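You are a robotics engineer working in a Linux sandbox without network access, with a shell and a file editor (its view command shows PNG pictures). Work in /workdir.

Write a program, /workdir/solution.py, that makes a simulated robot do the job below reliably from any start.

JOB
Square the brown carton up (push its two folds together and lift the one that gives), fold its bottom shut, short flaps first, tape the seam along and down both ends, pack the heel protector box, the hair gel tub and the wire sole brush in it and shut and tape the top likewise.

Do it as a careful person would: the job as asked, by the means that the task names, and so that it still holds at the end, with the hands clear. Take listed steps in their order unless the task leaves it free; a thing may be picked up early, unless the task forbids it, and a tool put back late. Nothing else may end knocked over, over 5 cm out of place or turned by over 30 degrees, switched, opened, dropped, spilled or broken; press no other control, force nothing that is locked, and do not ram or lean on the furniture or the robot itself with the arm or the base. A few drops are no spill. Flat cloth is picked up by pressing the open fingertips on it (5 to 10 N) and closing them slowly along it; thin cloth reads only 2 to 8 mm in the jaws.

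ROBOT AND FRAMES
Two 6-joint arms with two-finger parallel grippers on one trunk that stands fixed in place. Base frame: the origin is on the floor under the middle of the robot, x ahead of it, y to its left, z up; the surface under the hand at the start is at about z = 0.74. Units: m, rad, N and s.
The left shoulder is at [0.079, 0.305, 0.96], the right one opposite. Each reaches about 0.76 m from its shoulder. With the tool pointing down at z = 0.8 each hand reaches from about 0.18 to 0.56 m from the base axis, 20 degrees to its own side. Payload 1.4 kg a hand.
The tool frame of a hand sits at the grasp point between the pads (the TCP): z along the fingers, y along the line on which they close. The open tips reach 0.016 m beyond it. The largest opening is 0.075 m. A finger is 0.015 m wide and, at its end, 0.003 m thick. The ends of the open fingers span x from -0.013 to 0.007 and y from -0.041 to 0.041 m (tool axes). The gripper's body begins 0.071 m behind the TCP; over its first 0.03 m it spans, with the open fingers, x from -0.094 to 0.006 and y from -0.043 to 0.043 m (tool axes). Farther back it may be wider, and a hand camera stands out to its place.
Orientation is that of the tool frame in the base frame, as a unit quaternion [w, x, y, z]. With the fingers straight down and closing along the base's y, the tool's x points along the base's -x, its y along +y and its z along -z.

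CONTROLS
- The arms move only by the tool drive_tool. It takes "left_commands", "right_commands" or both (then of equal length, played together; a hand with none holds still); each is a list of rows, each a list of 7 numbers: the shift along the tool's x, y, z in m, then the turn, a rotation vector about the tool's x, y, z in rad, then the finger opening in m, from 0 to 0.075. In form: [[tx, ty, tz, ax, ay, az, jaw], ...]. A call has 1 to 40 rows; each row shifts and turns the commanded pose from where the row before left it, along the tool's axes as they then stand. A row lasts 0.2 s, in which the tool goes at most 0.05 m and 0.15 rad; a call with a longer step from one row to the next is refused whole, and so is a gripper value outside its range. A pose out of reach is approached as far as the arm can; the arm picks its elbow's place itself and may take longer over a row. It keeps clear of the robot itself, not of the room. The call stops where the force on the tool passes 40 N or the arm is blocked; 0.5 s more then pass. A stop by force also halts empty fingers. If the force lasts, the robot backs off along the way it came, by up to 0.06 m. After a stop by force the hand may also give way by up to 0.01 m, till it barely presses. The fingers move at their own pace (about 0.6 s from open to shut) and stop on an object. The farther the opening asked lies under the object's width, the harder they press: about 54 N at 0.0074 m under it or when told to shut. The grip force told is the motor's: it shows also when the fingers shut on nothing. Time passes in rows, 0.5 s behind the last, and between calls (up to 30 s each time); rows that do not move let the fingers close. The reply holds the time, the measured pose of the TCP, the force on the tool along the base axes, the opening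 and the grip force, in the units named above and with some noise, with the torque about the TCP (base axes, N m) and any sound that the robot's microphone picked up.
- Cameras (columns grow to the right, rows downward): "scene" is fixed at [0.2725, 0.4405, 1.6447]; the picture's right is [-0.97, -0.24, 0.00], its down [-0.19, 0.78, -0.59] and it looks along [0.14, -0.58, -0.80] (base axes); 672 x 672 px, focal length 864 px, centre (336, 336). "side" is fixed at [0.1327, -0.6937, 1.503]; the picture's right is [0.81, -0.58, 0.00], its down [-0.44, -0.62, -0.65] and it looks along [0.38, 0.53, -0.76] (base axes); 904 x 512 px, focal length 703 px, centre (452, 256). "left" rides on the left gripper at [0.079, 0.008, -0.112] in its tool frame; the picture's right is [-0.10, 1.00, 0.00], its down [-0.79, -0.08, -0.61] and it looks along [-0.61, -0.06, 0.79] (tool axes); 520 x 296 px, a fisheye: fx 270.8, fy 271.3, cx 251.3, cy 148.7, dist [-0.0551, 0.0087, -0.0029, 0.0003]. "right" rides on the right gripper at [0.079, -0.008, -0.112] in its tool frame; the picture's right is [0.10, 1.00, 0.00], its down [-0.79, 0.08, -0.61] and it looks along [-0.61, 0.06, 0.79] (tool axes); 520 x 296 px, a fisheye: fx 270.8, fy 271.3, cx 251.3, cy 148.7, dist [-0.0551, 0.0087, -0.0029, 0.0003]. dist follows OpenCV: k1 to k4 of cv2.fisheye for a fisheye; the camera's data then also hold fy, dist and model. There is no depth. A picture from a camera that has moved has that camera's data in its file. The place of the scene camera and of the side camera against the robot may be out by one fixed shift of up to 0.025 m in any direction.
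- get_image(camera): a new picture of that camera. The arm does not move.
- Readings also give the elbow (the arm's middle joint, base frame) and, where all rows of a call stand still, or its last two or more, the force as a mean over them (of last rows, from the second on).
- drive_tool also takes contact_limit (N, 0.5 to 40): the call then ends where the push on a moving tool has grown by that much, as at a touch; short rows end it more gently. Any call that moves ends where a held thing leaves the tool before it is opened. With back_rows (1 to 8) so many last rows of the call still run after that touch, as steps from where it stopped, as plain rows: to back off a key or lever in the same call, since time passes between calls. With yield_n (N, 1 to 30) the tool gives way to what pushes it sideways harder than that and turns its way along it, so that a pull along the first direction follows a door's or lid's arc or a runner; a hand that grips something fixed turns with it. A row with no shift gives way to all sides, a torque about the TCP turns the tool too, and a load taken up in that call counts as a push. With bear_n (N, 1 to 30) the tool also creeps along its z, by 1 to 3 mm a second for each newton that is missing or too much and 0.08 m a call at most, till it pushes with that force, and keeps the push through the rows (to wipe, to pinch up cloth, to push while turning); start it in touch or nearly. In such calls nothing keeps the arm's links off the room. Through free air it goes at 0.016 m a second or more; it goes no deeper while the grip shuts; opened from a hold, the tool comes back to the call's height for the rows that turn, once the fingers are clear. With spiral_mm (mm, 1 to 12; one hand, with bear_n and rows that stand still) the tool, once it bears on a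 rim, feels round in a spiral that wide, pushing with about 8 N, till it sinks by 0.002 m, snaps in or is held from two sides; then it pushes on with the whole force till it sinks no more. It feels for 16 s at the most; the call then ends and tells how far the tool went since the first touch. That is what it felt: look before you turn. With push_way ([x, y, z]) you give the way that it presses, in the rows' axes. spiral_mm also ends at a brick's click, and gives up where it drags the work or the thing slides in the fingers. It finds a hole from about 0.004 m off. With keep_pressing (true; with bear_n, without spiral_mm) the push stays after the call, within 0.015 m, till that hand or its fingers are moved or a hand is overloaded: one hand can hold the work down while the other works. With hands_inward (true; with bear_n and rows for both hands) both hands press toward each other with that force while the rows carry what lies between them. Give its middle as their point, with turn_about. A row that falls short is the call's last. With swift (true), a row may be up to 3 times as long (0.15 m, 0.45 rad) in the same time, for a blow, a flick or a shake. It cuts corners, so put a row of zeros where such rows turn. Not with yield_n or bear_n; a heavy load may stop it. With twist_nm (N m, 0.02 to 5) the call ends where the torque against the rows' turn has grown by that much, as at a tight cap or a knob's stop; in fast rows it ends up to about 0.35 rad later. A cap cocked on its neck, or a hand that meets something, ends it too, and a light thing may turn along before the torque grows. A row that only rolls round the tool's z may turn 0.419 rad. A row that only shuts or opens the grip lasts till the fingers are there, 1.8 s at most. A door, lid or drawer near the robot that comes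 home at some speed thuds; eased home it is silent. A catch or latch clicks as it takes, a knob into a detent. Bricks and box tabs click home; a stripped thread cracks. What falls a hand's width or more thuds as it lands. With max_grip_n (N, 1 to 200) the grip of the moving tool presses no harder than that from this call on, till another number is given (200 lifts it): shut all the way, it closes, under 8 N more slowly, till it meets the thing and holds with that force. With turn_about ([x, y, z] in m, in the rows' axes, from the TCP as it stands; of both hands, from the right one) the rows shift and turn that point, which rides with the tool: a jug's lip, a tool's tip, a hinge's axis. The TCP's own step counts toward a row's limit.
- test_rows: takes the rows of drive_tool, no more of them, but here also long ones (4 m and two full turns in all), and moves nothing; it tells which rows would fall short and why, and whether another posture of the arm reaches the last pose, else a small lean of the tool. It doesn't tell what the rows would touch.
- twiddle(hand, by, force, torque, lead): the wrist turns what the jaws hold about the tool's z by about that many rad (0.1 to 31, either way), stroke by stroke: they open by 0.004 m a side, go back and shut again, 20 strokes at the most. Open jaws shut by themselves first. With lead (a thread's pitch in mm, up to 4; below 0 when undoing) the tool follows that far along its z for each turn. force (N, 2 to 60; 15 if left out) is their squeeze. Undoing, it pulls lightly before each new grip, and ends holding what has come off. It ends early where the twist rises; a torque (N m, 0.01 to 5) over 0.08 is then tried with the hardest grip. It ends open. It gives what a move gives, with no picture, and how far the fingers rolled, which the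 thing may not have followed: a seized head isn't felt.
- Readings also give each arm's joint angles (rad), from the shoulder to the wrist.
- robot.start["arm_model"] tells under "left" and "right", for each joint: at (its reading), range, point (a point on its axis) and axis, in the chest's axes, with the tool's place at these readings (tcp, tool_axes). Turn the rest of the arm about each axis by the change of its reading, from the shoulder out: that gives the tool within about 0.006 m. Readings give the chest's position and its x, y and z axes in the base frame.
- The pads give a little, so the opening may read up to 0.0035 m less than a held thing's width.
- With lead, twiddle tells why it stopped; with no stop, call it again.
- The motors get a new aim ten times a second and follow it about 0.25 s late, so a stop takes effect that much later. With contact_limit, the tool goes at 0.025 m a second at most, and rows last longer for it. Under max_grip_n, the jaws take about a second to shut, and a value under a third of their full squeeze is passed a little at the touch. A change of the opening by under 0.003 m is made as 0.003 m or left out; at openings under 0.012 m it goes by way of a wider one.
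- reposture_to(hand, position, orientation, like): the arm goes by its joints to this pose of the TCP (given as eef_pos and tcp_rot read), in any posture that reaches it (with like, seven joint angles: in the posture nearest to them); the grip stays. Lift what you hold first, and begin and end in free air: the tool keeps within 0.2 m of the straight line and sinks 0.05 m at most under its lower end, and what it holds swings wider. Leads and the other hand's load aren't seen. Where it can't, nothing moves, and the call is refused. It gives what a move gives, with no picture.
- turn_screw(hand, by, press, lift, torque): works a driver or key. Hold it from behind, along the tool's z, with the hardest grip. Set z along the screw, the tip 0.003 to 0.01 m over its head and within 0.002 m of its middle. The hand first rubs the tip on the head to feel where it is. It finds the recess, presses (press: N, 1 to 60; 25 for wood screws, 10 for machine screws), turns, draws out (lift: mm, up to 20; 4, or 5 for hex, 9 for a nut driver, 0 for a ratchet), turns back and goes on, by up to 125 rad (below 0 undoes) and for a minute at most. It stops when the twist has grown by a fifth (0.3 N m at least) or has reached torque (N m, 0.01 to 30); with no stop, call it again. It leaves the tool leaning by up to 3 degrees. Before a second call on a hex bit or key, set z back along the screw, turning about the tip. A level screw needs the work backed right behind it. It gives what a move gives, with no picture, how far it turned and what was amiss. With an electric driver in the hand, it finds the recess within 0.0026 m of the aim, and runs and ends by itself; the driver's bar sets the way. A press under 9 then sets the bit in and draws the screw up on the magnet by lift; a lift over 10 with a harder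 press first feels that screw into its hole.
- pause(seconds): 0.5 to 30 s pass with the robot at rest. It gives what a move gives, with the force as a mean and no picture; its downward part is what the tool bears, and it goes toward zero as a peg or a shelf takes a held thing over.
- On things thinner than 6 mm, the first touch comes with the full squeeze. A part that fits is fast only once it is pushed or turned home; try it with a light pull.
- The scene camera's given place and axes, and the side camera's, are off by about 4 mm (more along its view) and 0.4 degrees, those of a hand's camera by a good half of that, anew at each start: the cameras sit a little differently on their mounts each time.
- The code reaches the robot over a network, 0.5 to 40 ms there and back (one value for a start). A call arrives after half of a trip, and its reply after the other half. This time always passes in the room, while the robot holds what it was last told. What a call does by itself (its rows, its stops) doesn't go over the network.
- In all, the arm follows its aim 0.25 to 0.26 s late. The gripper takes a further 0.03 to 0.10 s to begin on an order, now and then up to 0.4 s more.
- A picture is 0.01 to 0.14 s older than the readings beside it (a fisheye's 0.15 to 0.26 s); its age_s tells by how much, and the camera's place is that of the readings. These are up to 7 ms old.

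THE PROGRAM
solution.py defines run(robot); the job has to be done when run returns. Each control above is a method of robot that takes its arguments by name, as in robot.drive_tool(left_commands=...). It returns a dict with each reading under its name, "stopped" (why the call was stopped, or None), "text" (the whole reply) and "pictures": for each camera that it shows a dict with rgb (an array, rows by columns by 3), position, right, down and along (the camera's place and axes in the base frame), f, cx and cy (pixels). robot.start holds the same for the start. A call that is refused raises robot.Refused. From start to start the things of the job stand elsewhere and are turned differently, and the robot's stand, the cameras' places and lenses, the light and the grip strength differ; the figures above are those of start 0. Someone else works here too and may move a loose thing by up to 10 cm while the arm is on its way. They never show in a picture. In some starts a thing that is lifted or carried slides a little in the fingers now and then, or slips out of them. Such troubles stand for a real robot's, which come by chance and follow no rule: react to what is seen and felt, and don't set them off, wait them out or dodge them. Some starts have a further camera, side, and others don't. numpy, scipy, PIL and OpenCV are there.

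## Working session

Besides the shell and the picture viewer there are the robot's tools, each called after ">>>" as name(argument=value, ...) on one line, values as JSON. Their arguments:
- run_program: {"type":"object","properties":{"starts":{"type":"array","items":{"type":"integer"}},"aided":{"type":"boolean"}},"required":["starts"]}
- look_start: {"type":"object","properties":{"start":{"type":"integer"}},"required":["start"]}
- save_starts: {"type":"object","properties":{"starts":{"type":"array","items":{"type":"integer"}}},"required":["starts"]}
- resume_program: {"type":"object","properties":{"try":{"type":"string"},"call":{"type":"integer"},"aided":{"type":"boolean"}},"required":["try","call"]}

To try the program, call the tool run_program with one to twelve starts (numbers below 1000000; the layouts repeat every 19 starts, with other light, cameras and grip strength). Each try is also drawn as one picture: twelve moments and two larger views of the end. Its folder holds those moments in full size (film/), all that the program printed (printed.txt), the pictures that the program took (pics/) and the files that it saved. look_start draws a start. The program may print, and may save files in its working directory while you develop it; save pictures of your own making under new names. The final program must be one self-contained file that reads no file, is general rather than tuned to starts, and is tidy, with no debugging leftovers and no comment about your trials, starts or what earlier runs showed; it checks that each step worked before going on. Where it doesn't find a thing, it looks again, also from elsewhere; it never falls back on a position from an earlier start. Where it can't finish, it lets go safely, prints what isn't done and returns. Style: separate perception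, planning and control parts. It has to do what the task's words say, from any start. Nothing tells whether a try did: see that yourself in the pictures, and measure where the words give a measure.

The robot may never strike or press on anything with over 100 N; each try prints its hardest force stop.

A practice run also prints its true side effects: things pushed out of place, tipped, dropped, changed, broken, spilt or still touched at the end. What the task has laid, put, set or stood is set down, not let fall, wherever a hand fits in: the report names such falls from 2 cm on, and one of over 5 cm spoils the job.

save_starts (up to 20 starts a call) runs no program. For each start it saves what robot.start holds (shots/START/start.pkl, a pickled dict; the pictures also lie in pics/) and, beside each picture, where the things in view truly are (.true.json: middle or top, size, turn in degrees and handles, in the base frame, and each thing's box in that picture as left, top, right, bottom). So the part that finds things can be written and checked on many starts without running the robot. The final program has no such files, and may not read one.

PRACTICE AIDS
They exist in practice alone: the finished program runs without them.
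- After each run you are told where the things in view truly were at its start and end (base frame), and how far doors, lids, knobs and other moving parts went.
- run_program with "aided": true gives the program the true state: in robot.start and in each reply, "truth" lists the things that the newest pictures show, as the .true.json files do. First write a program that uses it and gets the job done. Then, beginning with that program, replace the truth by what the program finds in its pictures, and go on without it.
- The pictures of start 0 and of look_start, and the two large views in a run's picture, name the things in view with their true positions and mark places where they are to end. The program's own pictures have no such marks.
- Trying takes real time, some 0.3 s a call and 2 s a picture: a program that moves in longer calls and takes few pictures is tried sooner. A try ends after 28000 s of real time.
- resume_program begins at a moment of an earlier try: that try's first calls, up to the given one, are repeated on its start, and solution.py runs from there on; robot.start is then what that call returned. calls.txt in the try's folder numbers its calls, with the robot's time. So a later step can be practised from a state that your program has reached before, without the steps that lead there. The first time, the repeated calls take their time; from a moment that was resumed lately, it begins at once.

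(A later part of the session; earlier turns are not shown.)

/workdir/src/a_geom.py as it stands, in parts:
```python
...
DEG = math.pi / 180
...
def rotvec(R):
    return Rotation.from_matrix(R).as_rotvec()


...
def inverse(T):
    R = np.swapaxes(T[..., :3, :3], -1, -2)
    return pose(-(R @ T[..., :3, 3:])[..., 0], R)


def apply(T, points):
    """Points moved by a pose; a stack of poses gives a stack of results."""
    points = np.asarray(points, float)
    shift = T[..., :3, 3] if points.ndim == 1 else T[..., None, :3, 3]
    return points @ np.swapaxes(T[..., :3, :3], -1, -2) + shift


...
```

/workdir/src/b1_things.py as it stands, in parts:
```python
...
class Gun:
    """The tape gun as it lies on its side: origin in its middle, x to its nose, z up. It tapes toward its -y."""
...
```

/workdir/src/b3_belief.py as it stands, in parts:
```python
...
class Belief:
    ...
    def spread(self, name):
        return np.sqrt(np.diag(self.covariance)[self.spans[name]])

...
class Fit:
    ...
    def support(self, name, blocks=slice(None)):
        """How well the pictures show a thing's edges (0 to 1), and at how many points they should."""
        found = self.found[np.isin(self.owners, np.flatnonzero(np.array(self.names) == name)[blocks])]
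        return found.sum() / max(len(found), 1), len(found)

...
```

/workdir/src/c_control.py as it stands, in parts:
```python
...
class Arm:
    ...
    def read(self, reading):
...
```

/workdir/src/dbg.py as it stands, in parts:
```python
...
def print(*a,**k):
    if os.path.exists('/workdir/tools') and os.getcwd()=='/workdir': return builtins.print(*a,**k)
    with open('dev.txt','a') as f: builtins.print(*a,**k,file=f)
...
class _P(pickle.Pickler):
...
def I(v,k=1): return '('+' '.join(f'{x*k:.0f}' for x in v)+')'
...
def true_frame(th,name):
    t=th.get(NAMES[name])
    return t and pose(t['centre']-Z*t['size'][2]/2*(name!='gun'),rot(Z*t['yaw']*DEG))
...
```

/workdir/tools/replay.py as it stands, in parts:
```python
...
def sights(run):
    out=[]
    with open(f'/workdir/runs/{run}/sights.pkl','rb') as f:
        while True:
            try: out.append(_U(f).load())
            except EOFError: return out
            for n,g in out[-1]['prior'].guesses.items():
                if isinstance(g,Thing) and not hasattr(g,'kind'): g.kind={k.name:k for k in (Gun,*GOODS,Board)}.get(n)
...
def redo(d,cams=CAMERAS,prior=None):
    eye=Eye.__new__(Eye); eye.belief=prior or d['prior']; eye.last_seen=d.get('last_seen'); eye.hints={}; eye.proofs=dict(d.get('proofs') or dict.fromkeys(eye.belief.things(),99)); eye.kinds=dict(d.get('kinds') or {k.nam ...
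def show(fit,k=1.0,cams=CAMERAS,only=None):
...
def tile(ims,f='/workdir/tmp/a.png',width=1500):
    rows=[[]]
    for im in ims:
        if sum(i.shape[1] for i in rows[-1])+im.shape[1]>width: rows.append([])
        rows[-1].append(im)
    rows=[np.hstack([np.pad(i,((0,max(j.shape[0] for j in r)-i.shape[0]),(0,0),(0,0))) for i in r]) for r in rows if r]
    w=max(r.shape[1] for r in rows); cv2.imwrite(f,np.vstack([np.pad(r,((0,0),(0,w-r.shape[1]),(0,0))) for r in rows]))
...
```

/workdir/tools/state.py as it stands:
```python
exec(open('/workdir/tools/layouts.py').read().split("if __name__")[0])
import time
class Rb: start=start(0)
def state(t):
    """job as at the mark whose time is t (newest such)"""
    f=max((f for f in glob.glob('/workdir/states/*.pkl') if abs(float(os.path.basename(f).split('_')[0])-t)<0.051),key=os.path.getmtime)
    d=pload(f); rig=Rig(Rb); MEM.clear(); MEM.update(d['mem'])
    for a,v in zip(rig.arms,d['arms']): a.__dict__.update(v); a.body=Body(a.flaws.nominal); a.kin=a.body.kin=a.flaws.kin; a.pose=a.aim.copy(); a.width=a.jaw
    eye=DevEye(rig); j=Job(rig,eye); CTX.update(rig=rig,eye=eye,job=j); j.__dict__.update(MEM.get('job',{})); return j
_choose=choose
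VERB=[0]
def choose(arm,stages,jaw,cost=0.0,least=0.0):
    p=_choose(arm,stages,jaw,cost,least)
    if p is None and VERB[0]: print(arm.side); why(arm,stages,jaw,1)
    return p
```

View /workdir/tmp/a.png

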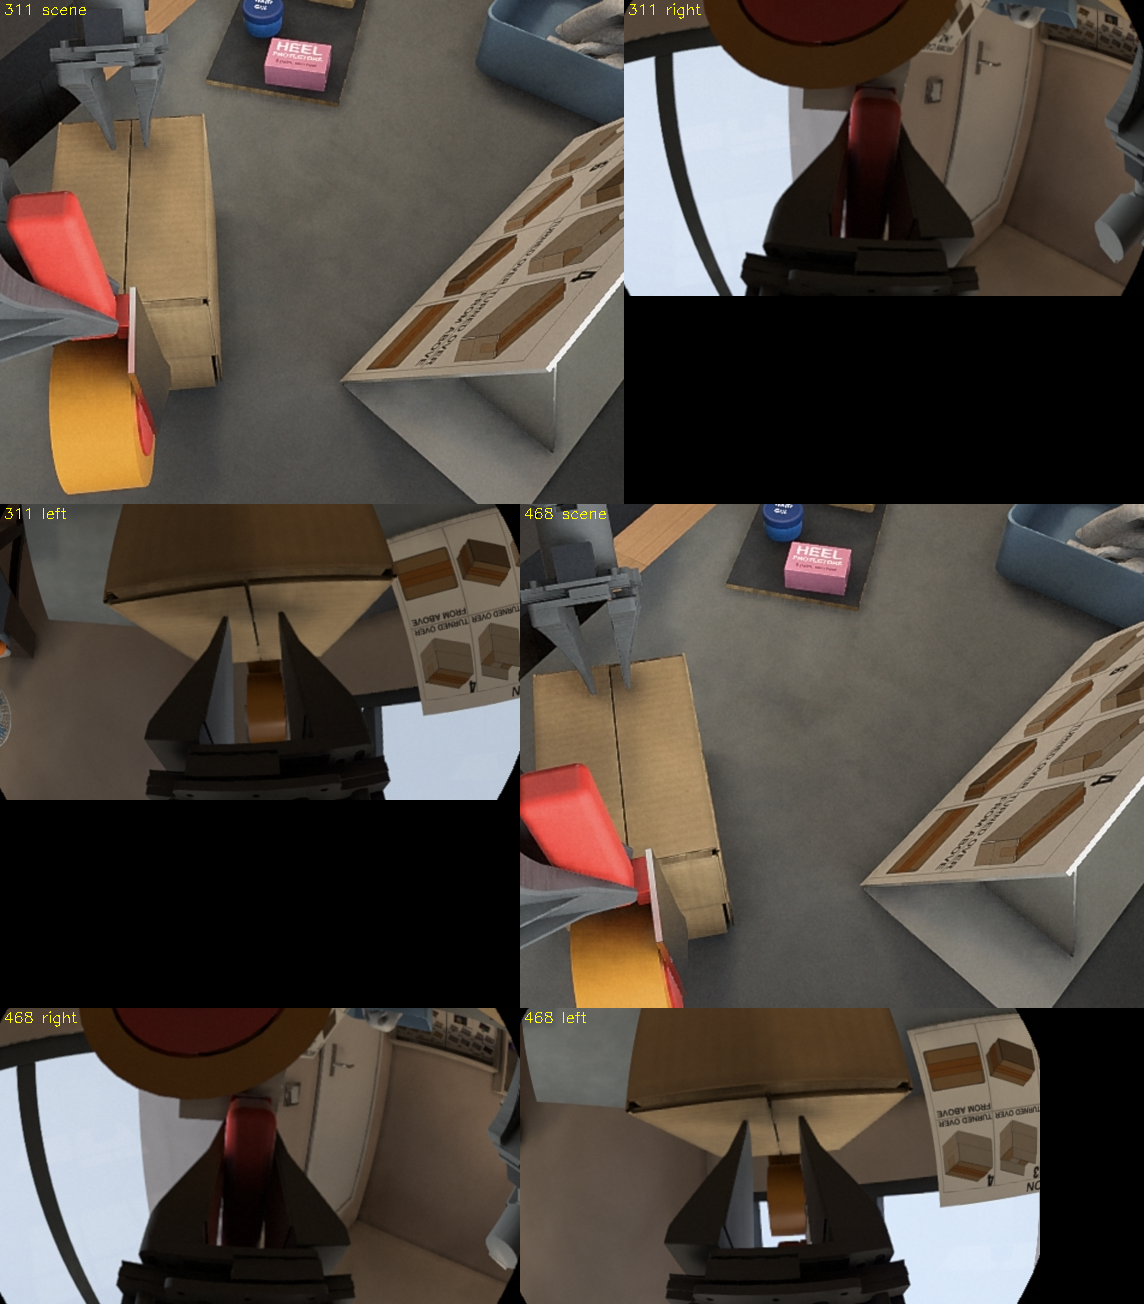

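```bash
cd /workdir && cat tools/replay.py; cat tmp/v.py; grep -n "class Gun" -A48 src/b1_things.py
```

```text
"""offline replay of recorded looks: python3 tools/replay.py RUN [chain] [t ...]"""
exec(open('/workdir/tools/state.py').read())
import sys
def sights(run):
    out=[]
    with open(f'/workdir/runs/{run}/sights.pkl','rb') as f:
        while True:
            try: out.append(_U(f).load())
            except EOFError: return out
            for n,g in out[-1]['prior'].guesses.items():
                if isinstance(g,Thing) and not hasattr(g,'kind'): g.kind={k.name:k for k in (Gun,*GOODS,Board)}.get(n)
def views_of(d,cams=CAMERAS):
    out=[]
    for v in d['views']:
        if v.name in cams: w=copy.copy(v); w.rgb=np.float32(cv2.imdecode(v.rgb,1)); w.free=cv2.imdecode(v.free,0); out.append(w)
    return out
def redo(d,cams=CAMERAS,prior=None):
    eye=Eye.__new__(Eye); eye.belief=prior or d['prior']; eye.last_seen=d.get('last_seen'); eye.hints={}; eye.proofs=dict(d.get('proofs') or dict.fromkeys(eye.belief.things(),99)); eye.kinds=dict(d.get('kinds') or {k.name:[k] for k in (Gun,*GOODS,Board)}); eye.digest(views_of(d,cams),d['sought'],d['held']); return eye
def show(fit,k=1.0,cams=CAMERAS,only=None):
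    ims=[]; fit.place_cameras()
    S=Scenery([b for t in fit.belief.things().values() for b in t.blocks()])
    for v in fit.views:
        if v.name not in cams: continue
        t=Trace(v,S,4); f=(t.weights*np.exp(-0.5*t.offsets**2/1.44)).sum(1)
        im=cv2.resize(np.clip(v.rgb[:,:,::-1],0,255).astype(np.uint8),None,fx=k,fy=k,interpolation=cv2.INTER_CUBIC)
        for q,g in zip(t.pixels,f): cv2.circle(im,tuple(np.int32((q+.5)*k*16)),14,(0,255,0) if g>0.25 else (0,0,255),-1,cv2.LINE_AA,4)
        px=t.pixels if only is None else t.pixels[np.array(fit.names)[t.owners]==only]
        if (v.stance is None or only) and len(px):
            lo=np.maximum(px.min(0)*k-25,0).astype(int); hi=(px.max(0)*k+25).astype(int); im=im[lo[1]:hi[1],lo[0]:hi[0]]
        if len(px): ims.append(im)
    return ims
def tile(ims,f='/workdir/tmp/a.png',width=1500):
    rows=[[]]
    for im in ims:
        if sum(i.shape[1] for i in rows[-1])+im.shape[1]>width: rows.append([])
        rows[-1].append(im)
    rows=[np.hstack([np.pad(i,((0,max(j.shape[0] for j in r)-i.shape[0]),(0,0),(0,0))) for i in r]) for r in rows if r]
    w=max(r.shape[1] for r in rows); cv2.imwrite(f,np.vstack([np.pad(r,((0,0),(0,w-r.shape[1]),(0,0))) for r in rows]))
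if __name__=='__main__':
    L=sights(sys.argv[1]); ts=[float(a) for a in sys.argv[2:] if a[0].isdigit()]; cams=[c for c in CAMERAS if '-'+c not in sys.argv]; V2[0]='-v' in sys.argv; ims=[]
    for d in L:
        if ts and min(abs(d['t']-t) for t in ts)>0.6: continue
        t0=time.time(); eye=redo(d,cams); print(f"{d['t']:.0f}",d['step'][1 if d['step'][0] in('inspect','glance') else 0],errors(eye,d['truth'],bool(ts)),f'{time.time()-t0:.1f}s')
        if ts: ims+=show(eye.fit,1.5 if '-c' in sys.argv else 1,only='carton' if '-c' in sys.argv else None)
    if ims: tile(ims)
exec(open('/workdir/tools/replay.py').read().split("if __name__=='__main__':\n    L=")[0])
S=sights(sys.argv[1]); name=[k.name for k in (Gun,*GOODS,Board) if sys.argv[2] in k.name][0]; ims=[]
for t in sys.argv[3:]:
    d=min(S,key=lambda d:abs(d['t']-float(t))); eye=redo(d)
    print(d['t'],eye.kind(name).size,I(eye.frame(name)[:3,3],1000),round(yaw_of(eye.frame(name))/DEG),np.round(eye.fit.support(name),2))
    for im in show(eye.fit,3,only=name): im=np.ascontiguousarray(im[:500,:700]); cv2.putText(im,f"{d['t']:.0f}",(3,14),0,0.5,(0,255,255),1); ims.append(im)
tile(ims,width=1400)
199:class Gun:
200-    """The tape gun as it lies on its side: origin in its middle, x to its nose, z up. It tapes toward its -y."""
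201-
202-    name, level, fallen = "gun", TABLE + 0.029, False
203-    jaw, girth, squeeze, weight, heavy_at = 0.075, 0.022, FULL_GRIP, 3.6, vec(0.015, 0, 0)
204-    ROLLER, RADIUS = vec(0.1415, -0.0505, 0), 0.012
205-    balls = np.array([(x, -0.0177, 0, 0.015) for x in (-0.145, -0.12, -0.095, -0.07)]
206-                     + [(0.034 + 0.032 * math.cos(a), 0.008 + 0.032 * math.sin(a), 0, 0.029) for a in np.arange(8) * math.pi / 4]
207-                     + [(0.1, -0.035, 0, 0.028), (0.135, -0.045, 0, 0.026), (-0.02, -0.01, -0.007, 0.022)])
208-    parts = [Block(pose((-0.0905, -0.0177, 0)), (0.127, 0.022, 0.032), RED), Block(pose(ROLLER), (0.023, 0.023, 0.05), PLAIN, True),
209-             Block(pose((0.034, 0.008, 0)), (0.11, 0.11, 0.048), TAPE, True), Block(pose((0.034, 0.008, 0.001)), (0.076, 0.076, 0.048), RED, True),
210-             Block(pose((0.105, -0.0075, 0), rot(Z * -65 * DEG)), (0.09, 0.001, 0.048), TAPE)]
211-    hull = [Block(pose((-0.09, -0.0177, -0.007)), (0.13, 0.024, 0.044)), Block(pose((0.034, 0.008, 0)), (0.11, 0.11, 0.058)),
212-            Block(pose((0.11, -0.035, 0)), (0.09, 0.056, 0.058))]
213-    # The hand can take it in the first ways where it lies, but can tape with it only in the last.
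214-    CARRYING = np.array([pose((-0.062, -0.0177, 0), rot(X * lean * DEG) @ hand(0, pitch * DEG))
215-                         for pitch in (-16, -8, 0, 10, 20, 30) for lean in (0, -7, 7, -14, 14)])
216-    TAPING = pose([(-0.048, -0.0177, -0.002)], rot(-Y * 15 * DEG) @ hand(math.pi))
217-
218-
219-class FlippedGun(Gun):
220-    """The tape gun as it may lie after a fall, with its side plate up. It is gripped so lightly that it can swing."""
221-
222-    level, fallen, squeeze, heavy_at = TABLE + 0.026, True, 12, vec(-0.098, 0.0177, 0)
223-    parts, hull = ([part.moved(pose(R=rot(X * math.pi))) for part in these] for these in (Gun.parts, Gun.hull))
224-    parts += [Block(pose((x, y, 0.028), rot(Z * yaw * DEG)), (length, width, 0.002)) for x, y, yaw, length, width in (
225-        (0.0105, 0.0055, 0, 0.103, 0.059), (0.029, 0.0255, 5, 0.135, 0.03), (0.098, 0.016, 42, 0.108, 0.014),
226-        (0.071, 0.01, 42, 0.06, 0.04), (0.105, 0.038, 15, 0.05, 0.02))]
227-
228-
229-class Board:
230-    """What the goods lie on."""
231-
232-    name, level, fallen = "board", TABLE, False
233-    parts = hull = [Block(pose(Z * 0.004), (0.17, 0.22, 0.008), SLATE)]
234-
235-
236-class Good:
237-    """A thing to be packed: origin in the middle of its underside, x along its length.
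238-
239-    The fingertips take it at grip. In the carton they set it down at slot, with the hand leaning so far to the near side.
240-    """
241-
242-    level, squeeze, weight, heavy_at = TABLE + 0.004, 17, 0.5, vec(0, 0, 0.01)
243-
244-    def __init__(self, name, size, grip, slot, lean, parts, fallen=False):
245-        self.name, self.size, self.grip, self.slot, self.lean = name, vec(*size), vec(*grip), vec(*slot), lean
246-        self.parts, self.hull, self.fallen = parts, [Block(pose(Z * size[2] / 2), size)], fallen
247-        ways = 24 if math.isclose(size[0], size[1]) else 2
```

```bash
cd /workdir && cat src/b3_belief.py; grep -n "sights\|def digest\|_digest" src/dbg.py
```

```text
class Flaws:
    """How far an arm and its camera truly are from what its motors read.

    The numbers are the offsets of the six joints, the error of the fingertips in a middling posture, the tilt of the
    whole arm, how much two wrist joints sag for each N m, and a shift and a turn of the camera on the hand.
    """

    EXPECTED = np.concatenate([vec(-0.4, 0.3, 0, 0, 0, 0) * DEG, (0, 0, 0), (0, -0.015), (0.009, 0.017), np.zeros(6)])
    SPREAD = np.concatenate([vec(0.5, 0.7, 0.6, 3.5, 2.5, 2.8) * DEG, [0.003] * 3, (0.006, 0.01), (0.003, 0.005), [0.002] * 3, [0.005] * 3])

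    def __init__(self, nominal, numbers=EXPECTED, middling=None):
        if middling is None:
            q = nominal.joints(pose((0.4, nominal.base[1], 0.85), hand()))
            middling = q, nominal.forward(q)[:3, 3], nominal.burden(q)
        self.nominal, self.numbers, self.middling = nominal, numbers, middling
        offsets, error, tilt, sag, camera = np.split(numbers, (6, 9, 11, 13))
        self.sag, self.camera = vec(0, 0.001, 0.0005, *sag, 0), nudged(np.eye(4), camera)
        q, place, burden = middling
        stand = pose(R=rot((*tilt, 0)))
        self.kin = nominal.mended(shifted(stand, place + error - (stand @ nominal.forward(q + offsets + self.sag * burden))[:3, 3]), offsets)

    def nudged(self, change):
        return Flaws(self.nominal, self.numbers + change, self.middling)

    def true(self, T, q, burden):
        """Where a frame on the hand truly is, if it is read at T in a stance: the joints' angles and their burden."""
        return self.kin.forward(q + self.sag * burden) @ inverse(self.nominal.forward(q)) @ T


class Belief:
    """The best guess at each camera and each thing, by name, and one covariance for all of their numbers."""

    def __init__(self):
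        self.guesses, self.spans, self.covariance = {}, {}, np.zeros((0, 0))

    def without(self, name):
        other = Belief()
        for key, guess in self.guesses.items():
            if key != name:
                other.guesses[key] = guess
                first = sum(map(len, other.spans.values()))
                other.spans[key] = first + np.arange(len(self.spans[key]))
        kept = np.concatenate([self.spans[key] for key in other.spans] + [np.zeros(0, int)])
        other.covariance = self.covariance[np.ix_(kept, kept)]
        return other

    def with_(self, name, guess, spread):
        """The belief with a fresh guess, whose numbers may be off by about so much."""
        other = self.without(name)
        other.guesses[name], other.spans[name] = guess, len(other.covariance) + np.arange(len(spread))
        other.covariance = linalg.block_diag(other.covariance, np.diag(np.square(spread)))
        return other

    def loosened(self, name, spread):
        other = self.without(None)
        other.covariance[other.spans[name], other.spans[name]] += np.square(spread)
        return other

    def nudged(self, change):
        other = copy.copy(self)
        other.guesses = {name: guess.nudged(change[self.spans[name]]) for name, guess in self.guesses.items()}
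        return other

    def pinned(self, name, number, change, doubt):
        """The belief once it is known, but for a doubt, by how much one number has to change."""
        column = self.covariance[:, self.spans[name][number]]
        gain = column / (column[self.spans[name][number]] + doubt ** 2)
        other = self.nudged(gain * change)
        other.covariance = self.covariance - np.outer(gain, column)
        return other

    def spread(self, name):
        return np.sqrt(np.diag(self.covariance)[self.spans[name]])

    def things(self):
        return {name: guess for name, guess in self.guesses.items() if name not in CAMERAS}


SIDES = ("left", "right")
CAMERAS = ("scene", "side", *SIDES)


def camera_pose(guess, view):
    return guess.frame if view.stance is None else guess.true(view.told, *view.stance) @ guess.camera


def frames_of(thing):
    return np.array([block.frame for block in thing.blocks()])


def twists(frames, guess, count):
    """For each of the frames of a guess, six rows: how it shifts and turns about the origin with each of its numbers."""
    moves = np.stack([frames(guess.nudged(1e-5 * step)) for step in np.eye(count)], -3) @ inverse(frames(guess))[..., None, :, :]
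    return np.swapaxes(moves[..., (0, 1, 2, 2, 0, 1), (3, 3, 3, 1, 2, 0)], -1, -2) / 1e-5


class Fit:
    """A belief, changed so that the edges of its things fall on the edges in some views.

    Each view gets six more numbers for the play of its camera. The change to start from may be given.
    """

    PLAY = vec(*[0.0003] * 3, *[0.0005] * 3), vec(*[0.0012] * 3, *[0.0035] * 3)  # of a fixed camera and of one on a hand
    CHANCE = 0.25

    def __init__(self, prior, views, reaches=(24, 10, 5), change=None):
        self.prior, self.views, count = prior, views, len(prior.covariance)
        plays = [np.diag(self.PLAY[view.stance is not None] ** 2) for view in views]
        root = np.linalg.cholesky(linalg.block_diag(prior.covariance, *plays) + 1e-14 * np.eye(count + 6 * len(views)))
        self.change, self.owners, self.names = np.zeros(len(root)) if change is None else change, [], []
        surprise, information, self.found = self.change, np.eye(len(root)), np.zeros(0)
        for reach in reaches if prior.things() else ():
            slopes, offsets, weights = self._trace(reach)
            surprise, information, self.found = self._solve(slopes @ root, offsets, weights, np.linalg.solve(root, self.change), reach)
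            self.change = root @ surprise
        self.belief = self.place_cameras()
        self.belief.covariance = root[:count] @ np.linalg.solve(information, root[:count].T)
        self.score = (self.found - self.CHANCE).sum() - 0.5 * surprise @ surprise

    def place_cameras(self):
        belief = self.prior.nudged(self.change)
        for view, play in zip(self.views, self.change[len(belief.covariance):].reshape(-1, 6)):
            view.pose = nudged(camera_pose(belief.guesses[view.name], view), play)
        return belief

    def _trace(self, reach):
        """All edge points: their pixels for each number, and the offsets and weights of the edges near them."""
        belief = self.place_cameras()
        blocks, self.names, moves = [], [], []
        for name, thing in belief.things().items():
            own = thing.blocks()
            blocks += own
            self.names += [name] * len(own)
            moves.append(np.zeros((len(own), 6, len(self.change))))
            moves[-1][..., belief.spans[name]] = twists(frames_of, thing, len(belief.spans[name]))
        scenery, moves, slopes = Scenery(blocks), np.concatenate(moves), []
        self.traces = [Trace(view, scenery, reach) for view in self.views]
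        for i, (view, trace) in enumerate(zip(self.views, self.traces)):
            span, camera = belief.spans[view.name], np.zeros(moves.shape[1:])
            camera[:, span] = twists(lambda guess: camera_pose(guess, view), belief.guesses[view.name], len(span))
            camera[:, len(belief.covariance) + 6 * i + np.arange(6)] = twists(lambda thing: thing.frame, Thing(None, view.pose), 6)
            slopes.append((np.hstack([trace.slopes, np.cross(trace.points, trace.slopes)])[:, None] @ (moves - camera)[trace.owners])[:, 0])
        self.owners = np.concatenate([trace.owners for trace in self.traces])
        return np.vstack(slopes), np.vstack([t.offsets for t in self.traces]), np.vstack([t.weights for t in self.traces])

    @staticmethod
    def _solve(slopes, offsets, weights, surprise, reach):
        """Draw each point to the edges near it, first to all within its doubt and at last only to the nearest."""
        offsets = offsets + (slopes @ surprise)[:, None]
        doubt = np.minimum((slopes * slopes).sum(1), (0.6 * reach) ** 2)
        for _ in range(round(2.5 * math.log2(reach))):
            near = weights * np.exp(-0.5 * (offsets - (slopes @ surprise)[:, None]) ** 2 / (0.64 + doubt[:, None]))
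            total = near.sum(1) + 1e-12
            pulls = slopes.T * (total / (total + 0.08) / (4 + 0.5 * doubt))
            information = pulls @ slopes + np.eye(len(surprise))
            surprise = np.linalg.solve(information, pulls @ ((near * offsets).sum(1) / total))
            doubt = doubt / 2
        found = (weights * np.exp(-0.5 * (offsets - (slopes @ surprise)[:, None]) ** 2 / 1.44)).sum(1)
        return surprise, information, np.minimum(found, 1)

    def support(self, name, blocks=slice(None)):
        """How well the pictures show a thing's edges (0 to 1), and at how many points they should."""
        found = self.found[np.isin(self.owners, np.flatnonzero(np.array(self.names) == name)[blocks])]
        return found.sum() / max(len(found), 1), len(found)

    def evidence(self, name):
        """How many more of a thing's edge points are found than would be by chance."""
        support, count = self.support(name)
        return (support - self.CHANCE) * count


CELL = 0.004
GROUND = np.stack(np.meshgrid(np.arange(0.08, 0.84, CELL), np.arange(-0.9, 0.64, CELL), indexing="ij"), -1)


def painted_cells(view, region, points, paints, others):
    """For points over a region of the ground's cells: whether the view shows them past the other blocks, and how like each paint."""
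    shown = view.shows(points)
    if others:
        sight = points[shown] - view.place
        shown[shown] = Scenery(others).cast(view.place, unit(sight))[0] > np.linalg.norm(sight, axis=1) + 0.004
    pixels, visible = np.zeros(GROUND.shape), np.zeros(region.shape)
    pixels[region], visible[region] = view.project(points), shown
    colours = view.colours(pixels)
    likes = {paint: likeness(colours, paint) for paint in paints}
    if SLATE in likes and (likes[SLATE] * visible).max() > 0.5:
        bright = colours.sum(-1)
        likes[SLATE] *= np.clip(4 - 4 * bright / np.median(bright[likes[SLATE] * visible > 0.5]), 0, 1)
    return visible, likes


def likely_places(thing, views, others, count, near=None):
    """The thing moved to the places on its level where its paints are seen best, apart from those of the other blocks.

    Where it is tall, a cell of the ground counts for it only if the paint is seen both high and low over that cell.
    """
    scenery = Scenery(thing.blocks())
    corners = apply(scenery.frames, Scenery.CORNERS * scenery.halves[:, None]).reshape(-1, 3)
    middle = vec(*thing.frame[:2, 3], (corners[:, 2].min() + corners[:, 2].max()) / 2)
    steps = CELL * np.arange(-1, 1.001, 1 / math.ceil(np.linalg.norm((corners - middle)[:, :2], axis=1).max() / CELL + 6))
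    steps *= (len(steps) - 1) / 2
    plan = np.stack(np.meshgrid(steps, steps, [-8.0], indexing="ij"), -1).reshape(-1, 3)
    scenery.back *= (scenery.halves / (scenery.halves + CELL / 2))[:, :, None]
    which = scenery.cast(middle + 8 * Z, unit(plan))[1].reshape(len(steps), -1)
    body = ndimage.binary_fill_holes(which >= 0)
    paints = np.where(body, scenery.paints[np.maximum(which, 0)], -1)
    ring = ndimage.binary_dilation(body, iterations=5) & ~ndimage.binary_dilation(body)
    patterns = {paint: np.float32((paints == paint) / body.sum() - 0.7 * (paints == paint).sum() / body.sum() * ring / ring.sum())
                for paint in np.unique(paints[paints > PLAIN])}

    region = np.ones(GROUND.shape[:2], bool) if near is None else np.linalg.norm(GROUND - near[0], axis=-1) < near[1] + steps[-1]
    points = np.column_stack([GROUND[region], np.full(region.sum(), middle[2])])
    tall = np.ptp(corners[:, 2]) / 2
    evidence, seen = dict.fromkeys(patterns, 0.0), 0.3
    for view in views:
        levels = [painted_cells(view, region, points + Z * h, patterns, others) for h in ((0.008 - tall, tall - 0.008) if tall > 0.035 else (0,))]
        visible = np.prod([shown for shown, _ in levels], 0)
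        seen = seen + visible
        for paint in patterns:
            evidence[paint] += visible * (np.min([likes[paint] for _, likes in levels], 0) - 0.35)

    yaws, centre = np.arange(0, 360, 8), ((len(steps) - 1) / 2,) * 2
    scores = np.array([sum(cv2.filter2D(np.float32(evidence[paint] / seen), -1, cv2.warpAffine(
        pattern, cv2.getRotationMatrix2D(centre, float(yaw), 1), pattern.shape), borderType=cv2.BORDER_CONSTANT)
        for paint, pattern in patterns.items()) for yaw in yaws])
    if near is not None:
        scores[:, np.linalg.norm(GROUND - near[0], axis=-1) > near[1]] = -1
    places = []
    while len(places) < count and scores.max() > 0.08:
        k, i, j = np.unravel_index(scores.argmax(), scores.shape)
        places.append(thing.moved(shifted(turn_about(middle, Z * yaws[k] * DEG) @ thing.frame, (*(GROUND[i, j] - middle[:2]), 0))))
        scores[np.abs(wrap((yaws - yaws[k]) * DEG)) < 0.6, max(i - 8, 0):i + 9, max(j - 8, 0):j + 9] = -1
    return places
202:    def digest(s,views,sought=(),held=None):
209:        with open('sights.pkl','ab') as f: _P(f).dump(rec)
```

```bash
cd /workdir && sed -n 195,215p src/dbg.py; cat > tmp/held.py <<'E'
exec(open('/workdir/tools/replay.py').read().split("if __name__=='__main__':\n    L=")[0])
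S=sights(sys.argv[1]); ims=[]
for d in S:
    if d['held']!='gun' or (sys.argv[2:] and min(abs(d['t']-float(t)) for t in sys.argv[2:])>2): continue
    eye=redo(d); p=d['prior']; b=eye.belief
    ch=inverse(p.guesses['gun'].frame)@b.guesses['gun'].frame
    rel=inverse(b.guesses['carton'].frame)@b.guesses['gun'].frame
    rel0=inverse(p.guesses['carton'].frame)@p.guesses['gun'].frame
    print(round(d['t']),'gun change',I(ch[:3,3],1000),I(rotvec(ch[:3,:3])/DEG),'roller on carton',I(apply(rel0,Gun.ROLLER),1000),'>',I(apply(rel,Gun.ROLLER),1000),'axis',I(rel0[:3,2],100),I(rel[:3,2],100),'flaws',np.round(p.guesses['right'].numbers[3:6]/DEG,1),np.round(b.guesses['right'].numbers[3:6]/DEG,1),np.round(p.spread('right')[3:6]/DEG,1),np.round(eye.fit.support('gun'),2))
    if sys.argv[2:]: ims+=show(eye.fit,2,only='gun')
if ims: tile(ims,width=1600)
E
python3 tmp/held.py 118_start109 311 468
```

```text
    return s.replace('-0','0')
class DevEye(Eye):
    """the real eye, with records and a comparison with the truth"""
    def __init__(s,rig):
        if 'eye' in MEM: s.rig=rig; s.fit=None; s.proofs=dict.fromkeys(Eye.NAMES,99); s.__dict__.update(MEM['eye'])
        else: Eye.__init__(s,rig)
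    def save(s): MEM['eye']={k:v for k,v in s.__dict__.items() if k not in ('rig','fit')}
    def digest(s,views,sought=(),held=None):
        th={}
        for v in views: th.update(s.rig.robot.truths.get(v.name,{}))
        import inspect
        rec=dict(t=s.rig.reply['time_s'],step=[x.function for x in inspect.stack(0)[2:6]],prior=s.belief,last_seen=s.last_seen,kinds=dict(s.kinds),proofs=dict(s.proofs),sought=list(sought),held=held,truth=th,views=[],tools={a.side:a.pose for a in s.rig.arms})
        for v in views:
            w=copy.copy(v); w.rgb=cv2.imencode('.png',v.rgb.astype(np.uint8))[1]; w.free=cv2.imencode('.png',v.free)[1]; rec['views'].append(w)
        with open('sights.pkl','ab') as f: _P(f).dump(rec)
        Eye.digest(s,views,sought,held); s.th=th
        e=errors(s,th)
        if e: print(f"  EYE@{rec['t']:.0f}"+e)
        if th: s.rig.reply=dict(s.rig.reply,truth=list(th.values()))

CTX={}
311 gun change (-1 -3 5) (-8 -3 -1) roller on carton (144 -1 -2) > (138 -23 0) axis (-0 -100 1) (13 -99 6) flaws [-7.2 -0.2  1.4] [-7.3 -0.2  1.4] [0.3 0.1 0.3] [  0.4 316. ]
468 gun change (-1 -3 2) (-5 -2 -1) roller on carton (143 -1 -0) > (139 -13 2) axis (-0 -100 1) (8 -100 4) flaws [-7.7 -0.2  1.5] [-7.7 -0.2  1.4] [0.3 0.1 0.3] [  0.45 328.  ]
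```

View /workdir/tmp/a.png

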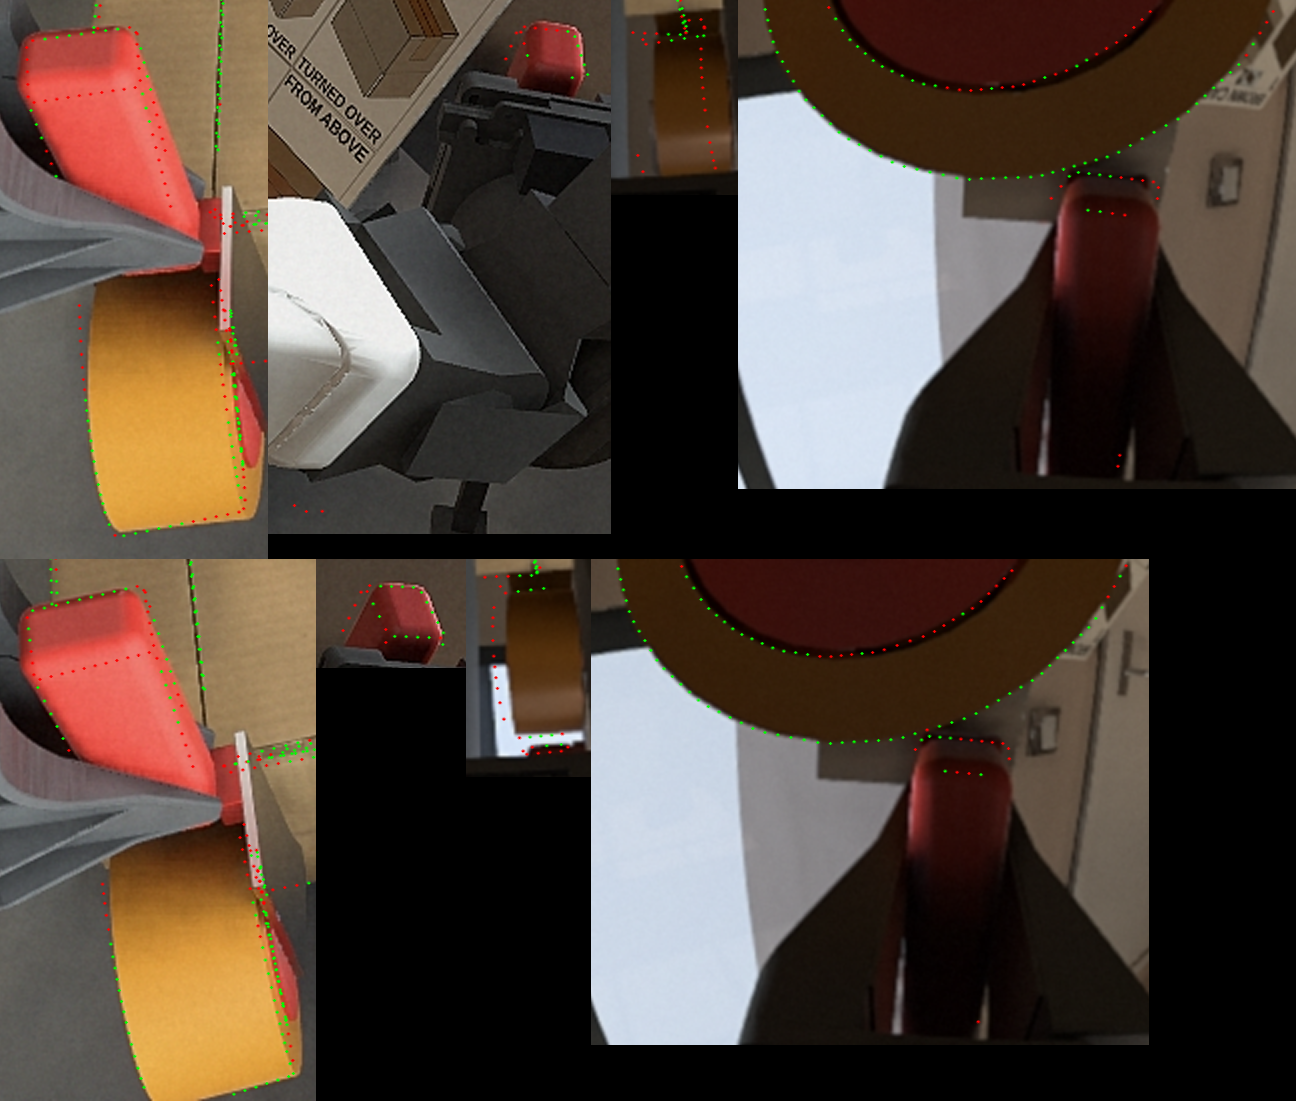

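```bash
cd /workdir && grep -n "^def nudged" -A6 src/a_geom.py; grep -n "^class Thing" -A22 src/b1_things.py; grep -n "def errors" -A28 src/dbg.py | head -50; ls -d runs/*/sights.pkl | wc -l; grep -h "^held" runs/11[38]*/dev.txt | sort | uniq -c | sort -rn | head -70
```

```text
67:def nudged(T, change):
68-    """A pose shifted by the first three numbers and turned about its own origin by the next three."""
69-    return pose(T[:3, 3] + change[:3], rot(change[3:6]) @ T[:3, :3])
70-
71-
72-def turn_about(point, turn):
73-    R = rot(turn)
20:class Thing:
21-    """A rigid thing at a place. Its kind has painted parts and, round these, a hull of plain blocks."""
22-
23-    def __init__(self, kind, frame):
24-        self.kind, self.frame = kind, frame
25-
26-    def moved(self, frame):
27-        return Thing(self.kind, frame)
28-
29-    def nudged(self, change):
30-        return self.moved(nudged(self.frame, change))
31-
32-    def blocks(self):
33-        return [part.moved(self.frame) for part in self.kind.parts]
34-
35-    def hull(self):
36-        return [part.moved(self.frame) for part in self.kind.hull]
37-
38-
39-TABLE_TOP = Block(pose((0.73, 0, TABLE - 0.05)), (1.0, 2.4, 0.1))
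40-BACKGROUND = Block(pose((0.95, 0, TABLE)), (0.4, 2.4, 0.54))  # the back of the table is left to the other things on it
41-TRUNK = [Block(pose((-0.115, 0, 0.58)), (0.6, 1.0, 0.6)), Block(pose((-0.1, 0, 1.2)), (0.2, 0.08, 1.0))]
42-
181:def errors(eye,th,every=False):
182-    s=''
183-    for n in (TUB.name,'board'):
184-        if eye.knows(n) and true_frame(th,n) is not None and eye.fit.support(n)[0]>0.4: CTX['gauge']=(eye.frame(n)-true_frame(th,n))[:3,3]*(1,1,0)
185-    g=CTX.get('gauge',np.zeros(3))
186-    for n,t in eye.belief.things().items():
187-        t=t.moved(shifted(t.frame,-g))
188-        sup=eye.fit.support(n); tag=f"[{sup[0]:.2f} {sup[1]}]"
189-        if n=='carton':
190-            T,e=carton_error(t,th)
191-            if T is not None and (every or np.abs(e[:3]).max()>3.5 or e[3]>2 or abs(e[4])>3 or np.abs(e[5:]).max()>7): s+=f" C{I(e[:3])}{e[3]:.0f} sk{e[4]:.0f} {I(e[5:])}"+tag
192-        elif true_frame(th,n) is not None:
193-            T=true_frame(th,n); d=t.frame[:3,3]-T[:3,3]; a=wrap(2*(yaw_of(t.frame)-yaw_of(T)))/2/DEG if 'tub' not in n else 0
194-            if every or (np.abs(d).max()>(0.009 if n=='gun' else 0.005) or abs(a)>4) and sup[1]: s+=f" {n.split()[-1]}{I(d,1000)}{a:.0f}"+tag
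195-    return s.replace('-0','0')
196-class DevEye(Eye):
197-    """the real eye, with records and a comparison with the truth"""
198-    def __init__(s,rig):
199-        if 'eye' in MEM: s.rig=rig; s.fit=None; s.proofs=dict.fromkeys(Eye.NAMES,99); s.__dict__.update(MEM['eye'])
200-        else: Eye.__init__(s,rig)
201-    def save(s): MEM['eye']={k:v for k,v in s.__dict__.items() if k not in ('rig','fit')}
202-    def digest(s,views,sought=(),held=None):
203-        th={}
204-        for v in views: th.update(s.rig.robot.truths.get(v.name,{}))
205-        import inspect
206-        rec=dict(t=s.rig.reply['time_s'],step=[x.function for x in inspect.stack(0)[2:6]],prior=s.belief,last_seen=s.last_seen,kinds=dict(s.kinds),proofs=dict(s.proofs),sought=list(sought),held=held,truth=th,views=[],tools={a.side:a.pose for a in s.rig.arms})
207-        for v in views:
208-            w=copy.copy(v); w.rgb=cv2.imencode('.png',v.rgb.astype(np.uint8))[1]; w.free=cv2.imencode('.png',v.free)[1]; rec['views'].append(w)
209-        with open('sights.pkl','ab') as f: _P(f).dump(rec)
61
      1 held None
      1 held ('(7 -0 1)', '(0 -0 -0)')
      1 held ('(5 -1 1)', '(0 -0 0)')
      1 held ('(4 4 -1)', '(-0 -0 0)')
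      1 held ('(4 -1 2)', '(0 -0 0)')
      1 held ('(3 5 3)', '(-2 -2 -1)')
      1 held ('(3 3 0)', '(-0 -1 -0)')
      1 held ('(3 -2 -0)', '(0 -1 0)')
      1 held ('(2 2 1)', '(1 0 -0)')
      1 held ('(2 -2 1)', '(-0 -0 0)')
      1 held ('(2 -1 1)', '(-2 -2 -1)')
      1 held ('(2 -1 0)', '(0 0 -1)')
      1 held ('(2 -0 1)', '(-0 -3 0)')
      1 held ('(1 9 3)', '(7 1 -1)')
      1 held ('(1 4 -0)', '(1 -3 0)')
      1 held ('(1 2 -3)', '(4 -5 1)')
      1 held ('(1 1 1)', '(0 -2 -0)')
      1 held ('(1 0 1)', '(-1 -3 -0)')
      1 held ('(1 -3 -2)', '(-1 1 -0)')
      1 held ('(1 -1 1)', '(-1 -3 0)')
      1 held ('(1 -0 -4)', '(-0 3 -1)')
      1 held ('(0 3 0)', '(-0 -0 0)')
      1 held ('(0 2 0)', '(0 -0 -0)')
      1 held ('(0 2 -7)', '(4 -7 1)')
      1 held ('(-4 0 2)', '(-0 0 1)')
      1 held ('(-3 3 1)', '(-1 -1 -1)')
      1 held ('(-3 1 0)', '(-1 -0 -1)')
      1 held ('(-3 -1 1)', '(2 2 0)')
      1 held ('(-3 -1 -3)', '(-1 -0 -2)')
      1 held ('(-2 4 -3)', '(-0 1 -0)')
      1 held ('(-2 2 3)', '(1 -0 -0)')
      1 held ('(-2 2 1)', '(0 1 -1)')
      1 held ('(-2 2 -3)', '(-0 0 -1)')
      1 held ('(-2 2 -2)', '(0 0 -1)')
      1 held ('(-2 1 2)', '(2 -1 0)')
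      1 held ('(-2 1 -2)', '(-0 1 -0)')
      1 held ('(-2 -2 2)', '(-4 -2 -0)')
      1 held ('(-2 -1 -2)', '(0 0 -0)')
      1 held ('(-2 -1 -1)', '(-0 0 1)')
      1 held ('(-2 -1 -1)', '(-0 0 -1)')
      1 held ('(-2 -0 -2)', '(0 1 -1)')
      1 held ('(-2 -0 -2)', '(0 0 0)')
      1 held ('(-1 4 -2)', '(-0 1 -2)')
      1 held ('(-1 3 -2)', '(-0 1 -1)')
      1 held ('(-1 2 0)', '(-0 0 0)')
      1 held ('(-1 2 -2)', '(-0 0 -1)')
      1 held ('(-1 2 -1)', '(-1 -0 -1)')
      1 held ('(-1 1 1)', '(-0 2 -0)')
      1 held ('(-1 1 -2)', '(-0 1 -1)')
      1 held ('(-1 1 -1)', '(-0 1 -1)')
      1 held ('(-1 1 -1)', '(-0 0 -1)')
      1 held ('(-1 0 2)', '(1 1 0)')
      1 held ('(-1 0 2)', '(-2 1 -0)')
      1 held ('(-1 0 1)', '(4 2 -0)')
      1 held ('(-1 0 -1)', '(1 0 -1)')
      1 held ('(-1 -3 5)', '(-8 -3 -1)')
      1 held ('(-1 -3 2)', '(-5 -2 -1)')
      1 held ('(-1 -2 -3)', '(-0 0 -1)')
      1 held ('(-1 -2 -2)', '(-0 0 -1)')
      1 held ('(-1 -1 2)', '(1 0 0)')
      1 held ('(-1 -1 0)', '(0 1 -2)')
      1 held ('(-1 -0 -2)', '(-0 0 -1)')
      1 held ('(-0 5 1)', '(0 -0 1)')
      1 held ('(-0 1 1)', '(-0 -0 -0)')
      1 held ('(-0 1 -1)', '(0 -0 -1)')
      1 held ('(-0 1 -1)', '(-1 -0 -1)')
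      1 held ('(-0 1 -1)', '(-0 -3 0)')
      1 held ('(-0 1 -0)', '(-0 -1 -0)')
      1 held ('(-0 0 -1)', '(0 0 -1)')
      1 held ('(-0 -1 -2)', '(0 0 -0)')
```

```bash
cd /workdir && cat > tmp/heldset.py <<'E'
exec(open('/workdir/tools/replay.py').read().split("if __name__=='__main__':\n    L=")[0])
import glob,os
out=[]
runs=sorted([p.split('/')[-2] for p in glob.glob('/workdir/runs/*/sights.pkl')])
for r in runs:
    if int(r[:3])<80: continue
    try: S=sights(r)
    except Exception as e: print(r,'ERR',repr(e)[:60]); continue
    H=[d for d in S if d['held']]
    for d in H: d['run']=r
    out+=H
    if H: print(r,[(round(d['t']),d['held'][:3],int(true_frame(d['truth'],d['held']) is not None)) for d in H])
with open('/workdir/tmp/heldset.pkl','wb') as f: _P(f).dump(out)
E
time python3 tmp/heldset.py 2>&1 | cut -c1-200
```

```text
094_start7 [(324, 'gun', 1), (640, 'gun', 1), (813, 'gun', 1)]
096_start7 [(332, 'gun', 1), (563, 'hee', 1), (599, 'hai', 1), (662, 'wir', 1), (894, 'gun', 1)]
097_start0 [(314, 'gun', 1), (502, 'hee', 1)]
097_start20 [(311, 'gun', 1), (521, 'hee', 1), (590, 'hai', 1), (659, 'wir', 1), (851, 'gun', 1)]
097_start21 [(377, 'gun', 1)]
097_start23 [(457, 'gun', 1), (676, 'hee', 1), (714, 'hai', 1), (752, 'wir', 1), (941, 'gun', 1)]
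098_start21 [(379, 'gun', 1)]
099_start21 [(381, 'gun', 1)]
100_start24 [(311, 'gun', 1), (484, 'hee', 1), (524, 'hai', 1), (588, 'wir', 1), (784, 'gun', 1), (917, 'gun', 1)]
100_start27 [(342, 'gun', 1), (546, 'hee', 1), (620, 'hai', 1), (688, 'wir', 1), (873, 'gun', 1)]
100_start28 [(360, 'gun', 1), (584, 'hee', 1), (625, 'hai', 1), (688, 'wir', 1), (877, 'gun', 1)]
100_start29 [(344, 'gun', 1), (549, 'hee', 1), (589, 'hai', 1), (661, 'wir', 1), (857, 'gun', 1)]
100_start30 [(303, 'gun', 1), (525, 'hee', 1)]
104_start33 [(346, 'gun', 1), (594, 'hee', 1), (634, 'hai', 1), (708, 'wir', 1), (901, 'gun', 1)]
104_start34 [(352, 'gun', 1), (592, 'hee', 1), (629, 'hai', 1), (699, 'wir', 1), (884, 'gun', 1)]
104_start35 [(320, 'gun', 1), (522, 'hee', 1), (585, 'hai', 1), (666, 'wir', 1), (852, 'gun', 1), (977, 'gun', 1)]
104_start36 [(326, 'gun', 1), (563, 'hee', 1), (627, 'hai', 1), (697, 'wir', 1), (889, 'gun', 1), (1033, 'gun', 1)]
105_start22 [(320, 'gun', 1), (536, 'hee', 1), (576, 'hai', 1), (616, 'wir', 1), (805, 'gun', 1), (940, 'gun', 1), (1088, 'gun', 1)]
105_start37 [(370, 'gun', 1)]
105_start45 [(360, 'gun', 1)]
105_start50 [(327, 'gun', 1), (557, 'hee', 1), (599, 'hai', 1), (643, 'wir', 1), (831, 'gun', 1)]
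106_start41 [(345, 'gun', 1), (576, 'hee', 1), (637, 'hai', 1), (678, 'wir', 1), (875, 'gun', 1)]
106_start44 [(341, 'gun', 1)]
106_start56 [(352, 'gun', 1), (582, 'hee', 1), (620, 'hai', 1), (658, 'wir', 1), (854, 'gun', 1)]
106_start64 [(362, 'gun', 1)]
112_start51 [(366, 'gun', 0), (564, 'hee', 0), (606, 'hai', 0), (679, 'wir', 0), (934, 'gun', 0)]
112_start57 [(380, 'gun', 0), (561, 'hee', 0), (602, 'hai', 0), (649, 'wir', 0), (846, 'gun', 0)]
112_start60 [(363, 'gun', 0), (591, 'hee', 0), (714, 'wir', 0), (904, 'gun', 0)]
112_start63 [(315, 'gun', 0), (556, 'hee', 0), (595, 'hai', 0), (637, 'wir', 0), (841, 'gun', 0), (1024, 'gun', 0), (1125, 'gun', 0), (1273, 'gun', 0), (1418, 'gun', 0)]
113_start100 [(324, 'gun', 0), (610, 'hee', 0), (660, 'hai', 0), (735, 'wir', 0), (926, 'gun', 0)]
113_start103 [(338, 'gun', 0), (592, 'hee', 0), (661, 'hai', 0), (733, 'wir', 0), (926, 'gun', 0)]
113_start104 [(398, 'gun', 0), (629, 'hee', 0), (670, 'hai', 0), (744, 'wir', 0), (941, 'gun', 0)]
113_start96 [(339, 'gun', 0), (482, 'gun', 0), (647, 'gun', 0), (797, 'gun', 0), (1166, 'gun', 0)]
113_start97 [(351, 'gun', 0), (609, 'hee', 0), (694, 'hai', 0)]
113_start99 [(362, 'gun', 0), (596, 'hee', 0), (634, 'hai', 0), (675, 'wir', 0), (865, 'gun', 0)]
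115_start96 [(477, 'gun', 1)]
117_start97 [(796, 'wir', 1)]
118_start105 [(412, 'gun', 0), (624, 'hee', 0), (663, 'hai', 0), (740, 'wir', 0)]
118_start107 [(321, 'gun', 0), (547, 'hee', 0), (584, 'hai', 0), (630, 'wir', 0), (818, 'gun', 0)]
118_start109 [(311, 'gun', 0), (468, 'gun', 0), (617, 'gun', 0), (855, 'gun', 0), (965, 'gun', 0), (1075, 'gun', 0), (1185, 'gun', 0)]
118_start110 [(341, 'gun', 0), (566, 'hee', 0), (632, 'hai', 0), (706, 'wir', 0), (893, 'gun', 0)]
118_start111 [(680, 'gun', 0), (896, 'hee', 0), (962, 'hai', 0), (1031, 'wir', 0), (1286, 'gun', 0)]
118_start112 [(319, 'gun', 0), (538, 'hee', 0), (611, 'hai', 0), (685, 'wir', 0), (873, 'gun', 0)]
118_start113 [(504, 'gun', 0), (726, 'hee', 0), (763, 'hai', 0), (803, 'wir', 0), (990, 'gun', 0)]
118_start116 [(402, 'gun', 0), (604, 'hee', 0), (674, 'hai', 0), (762, 'wir', 0), (949, 'gun', 0), (1083, 'gun', 0)]
real	0m6.423s
user	0m2.286s
sys	0m2.598s
```

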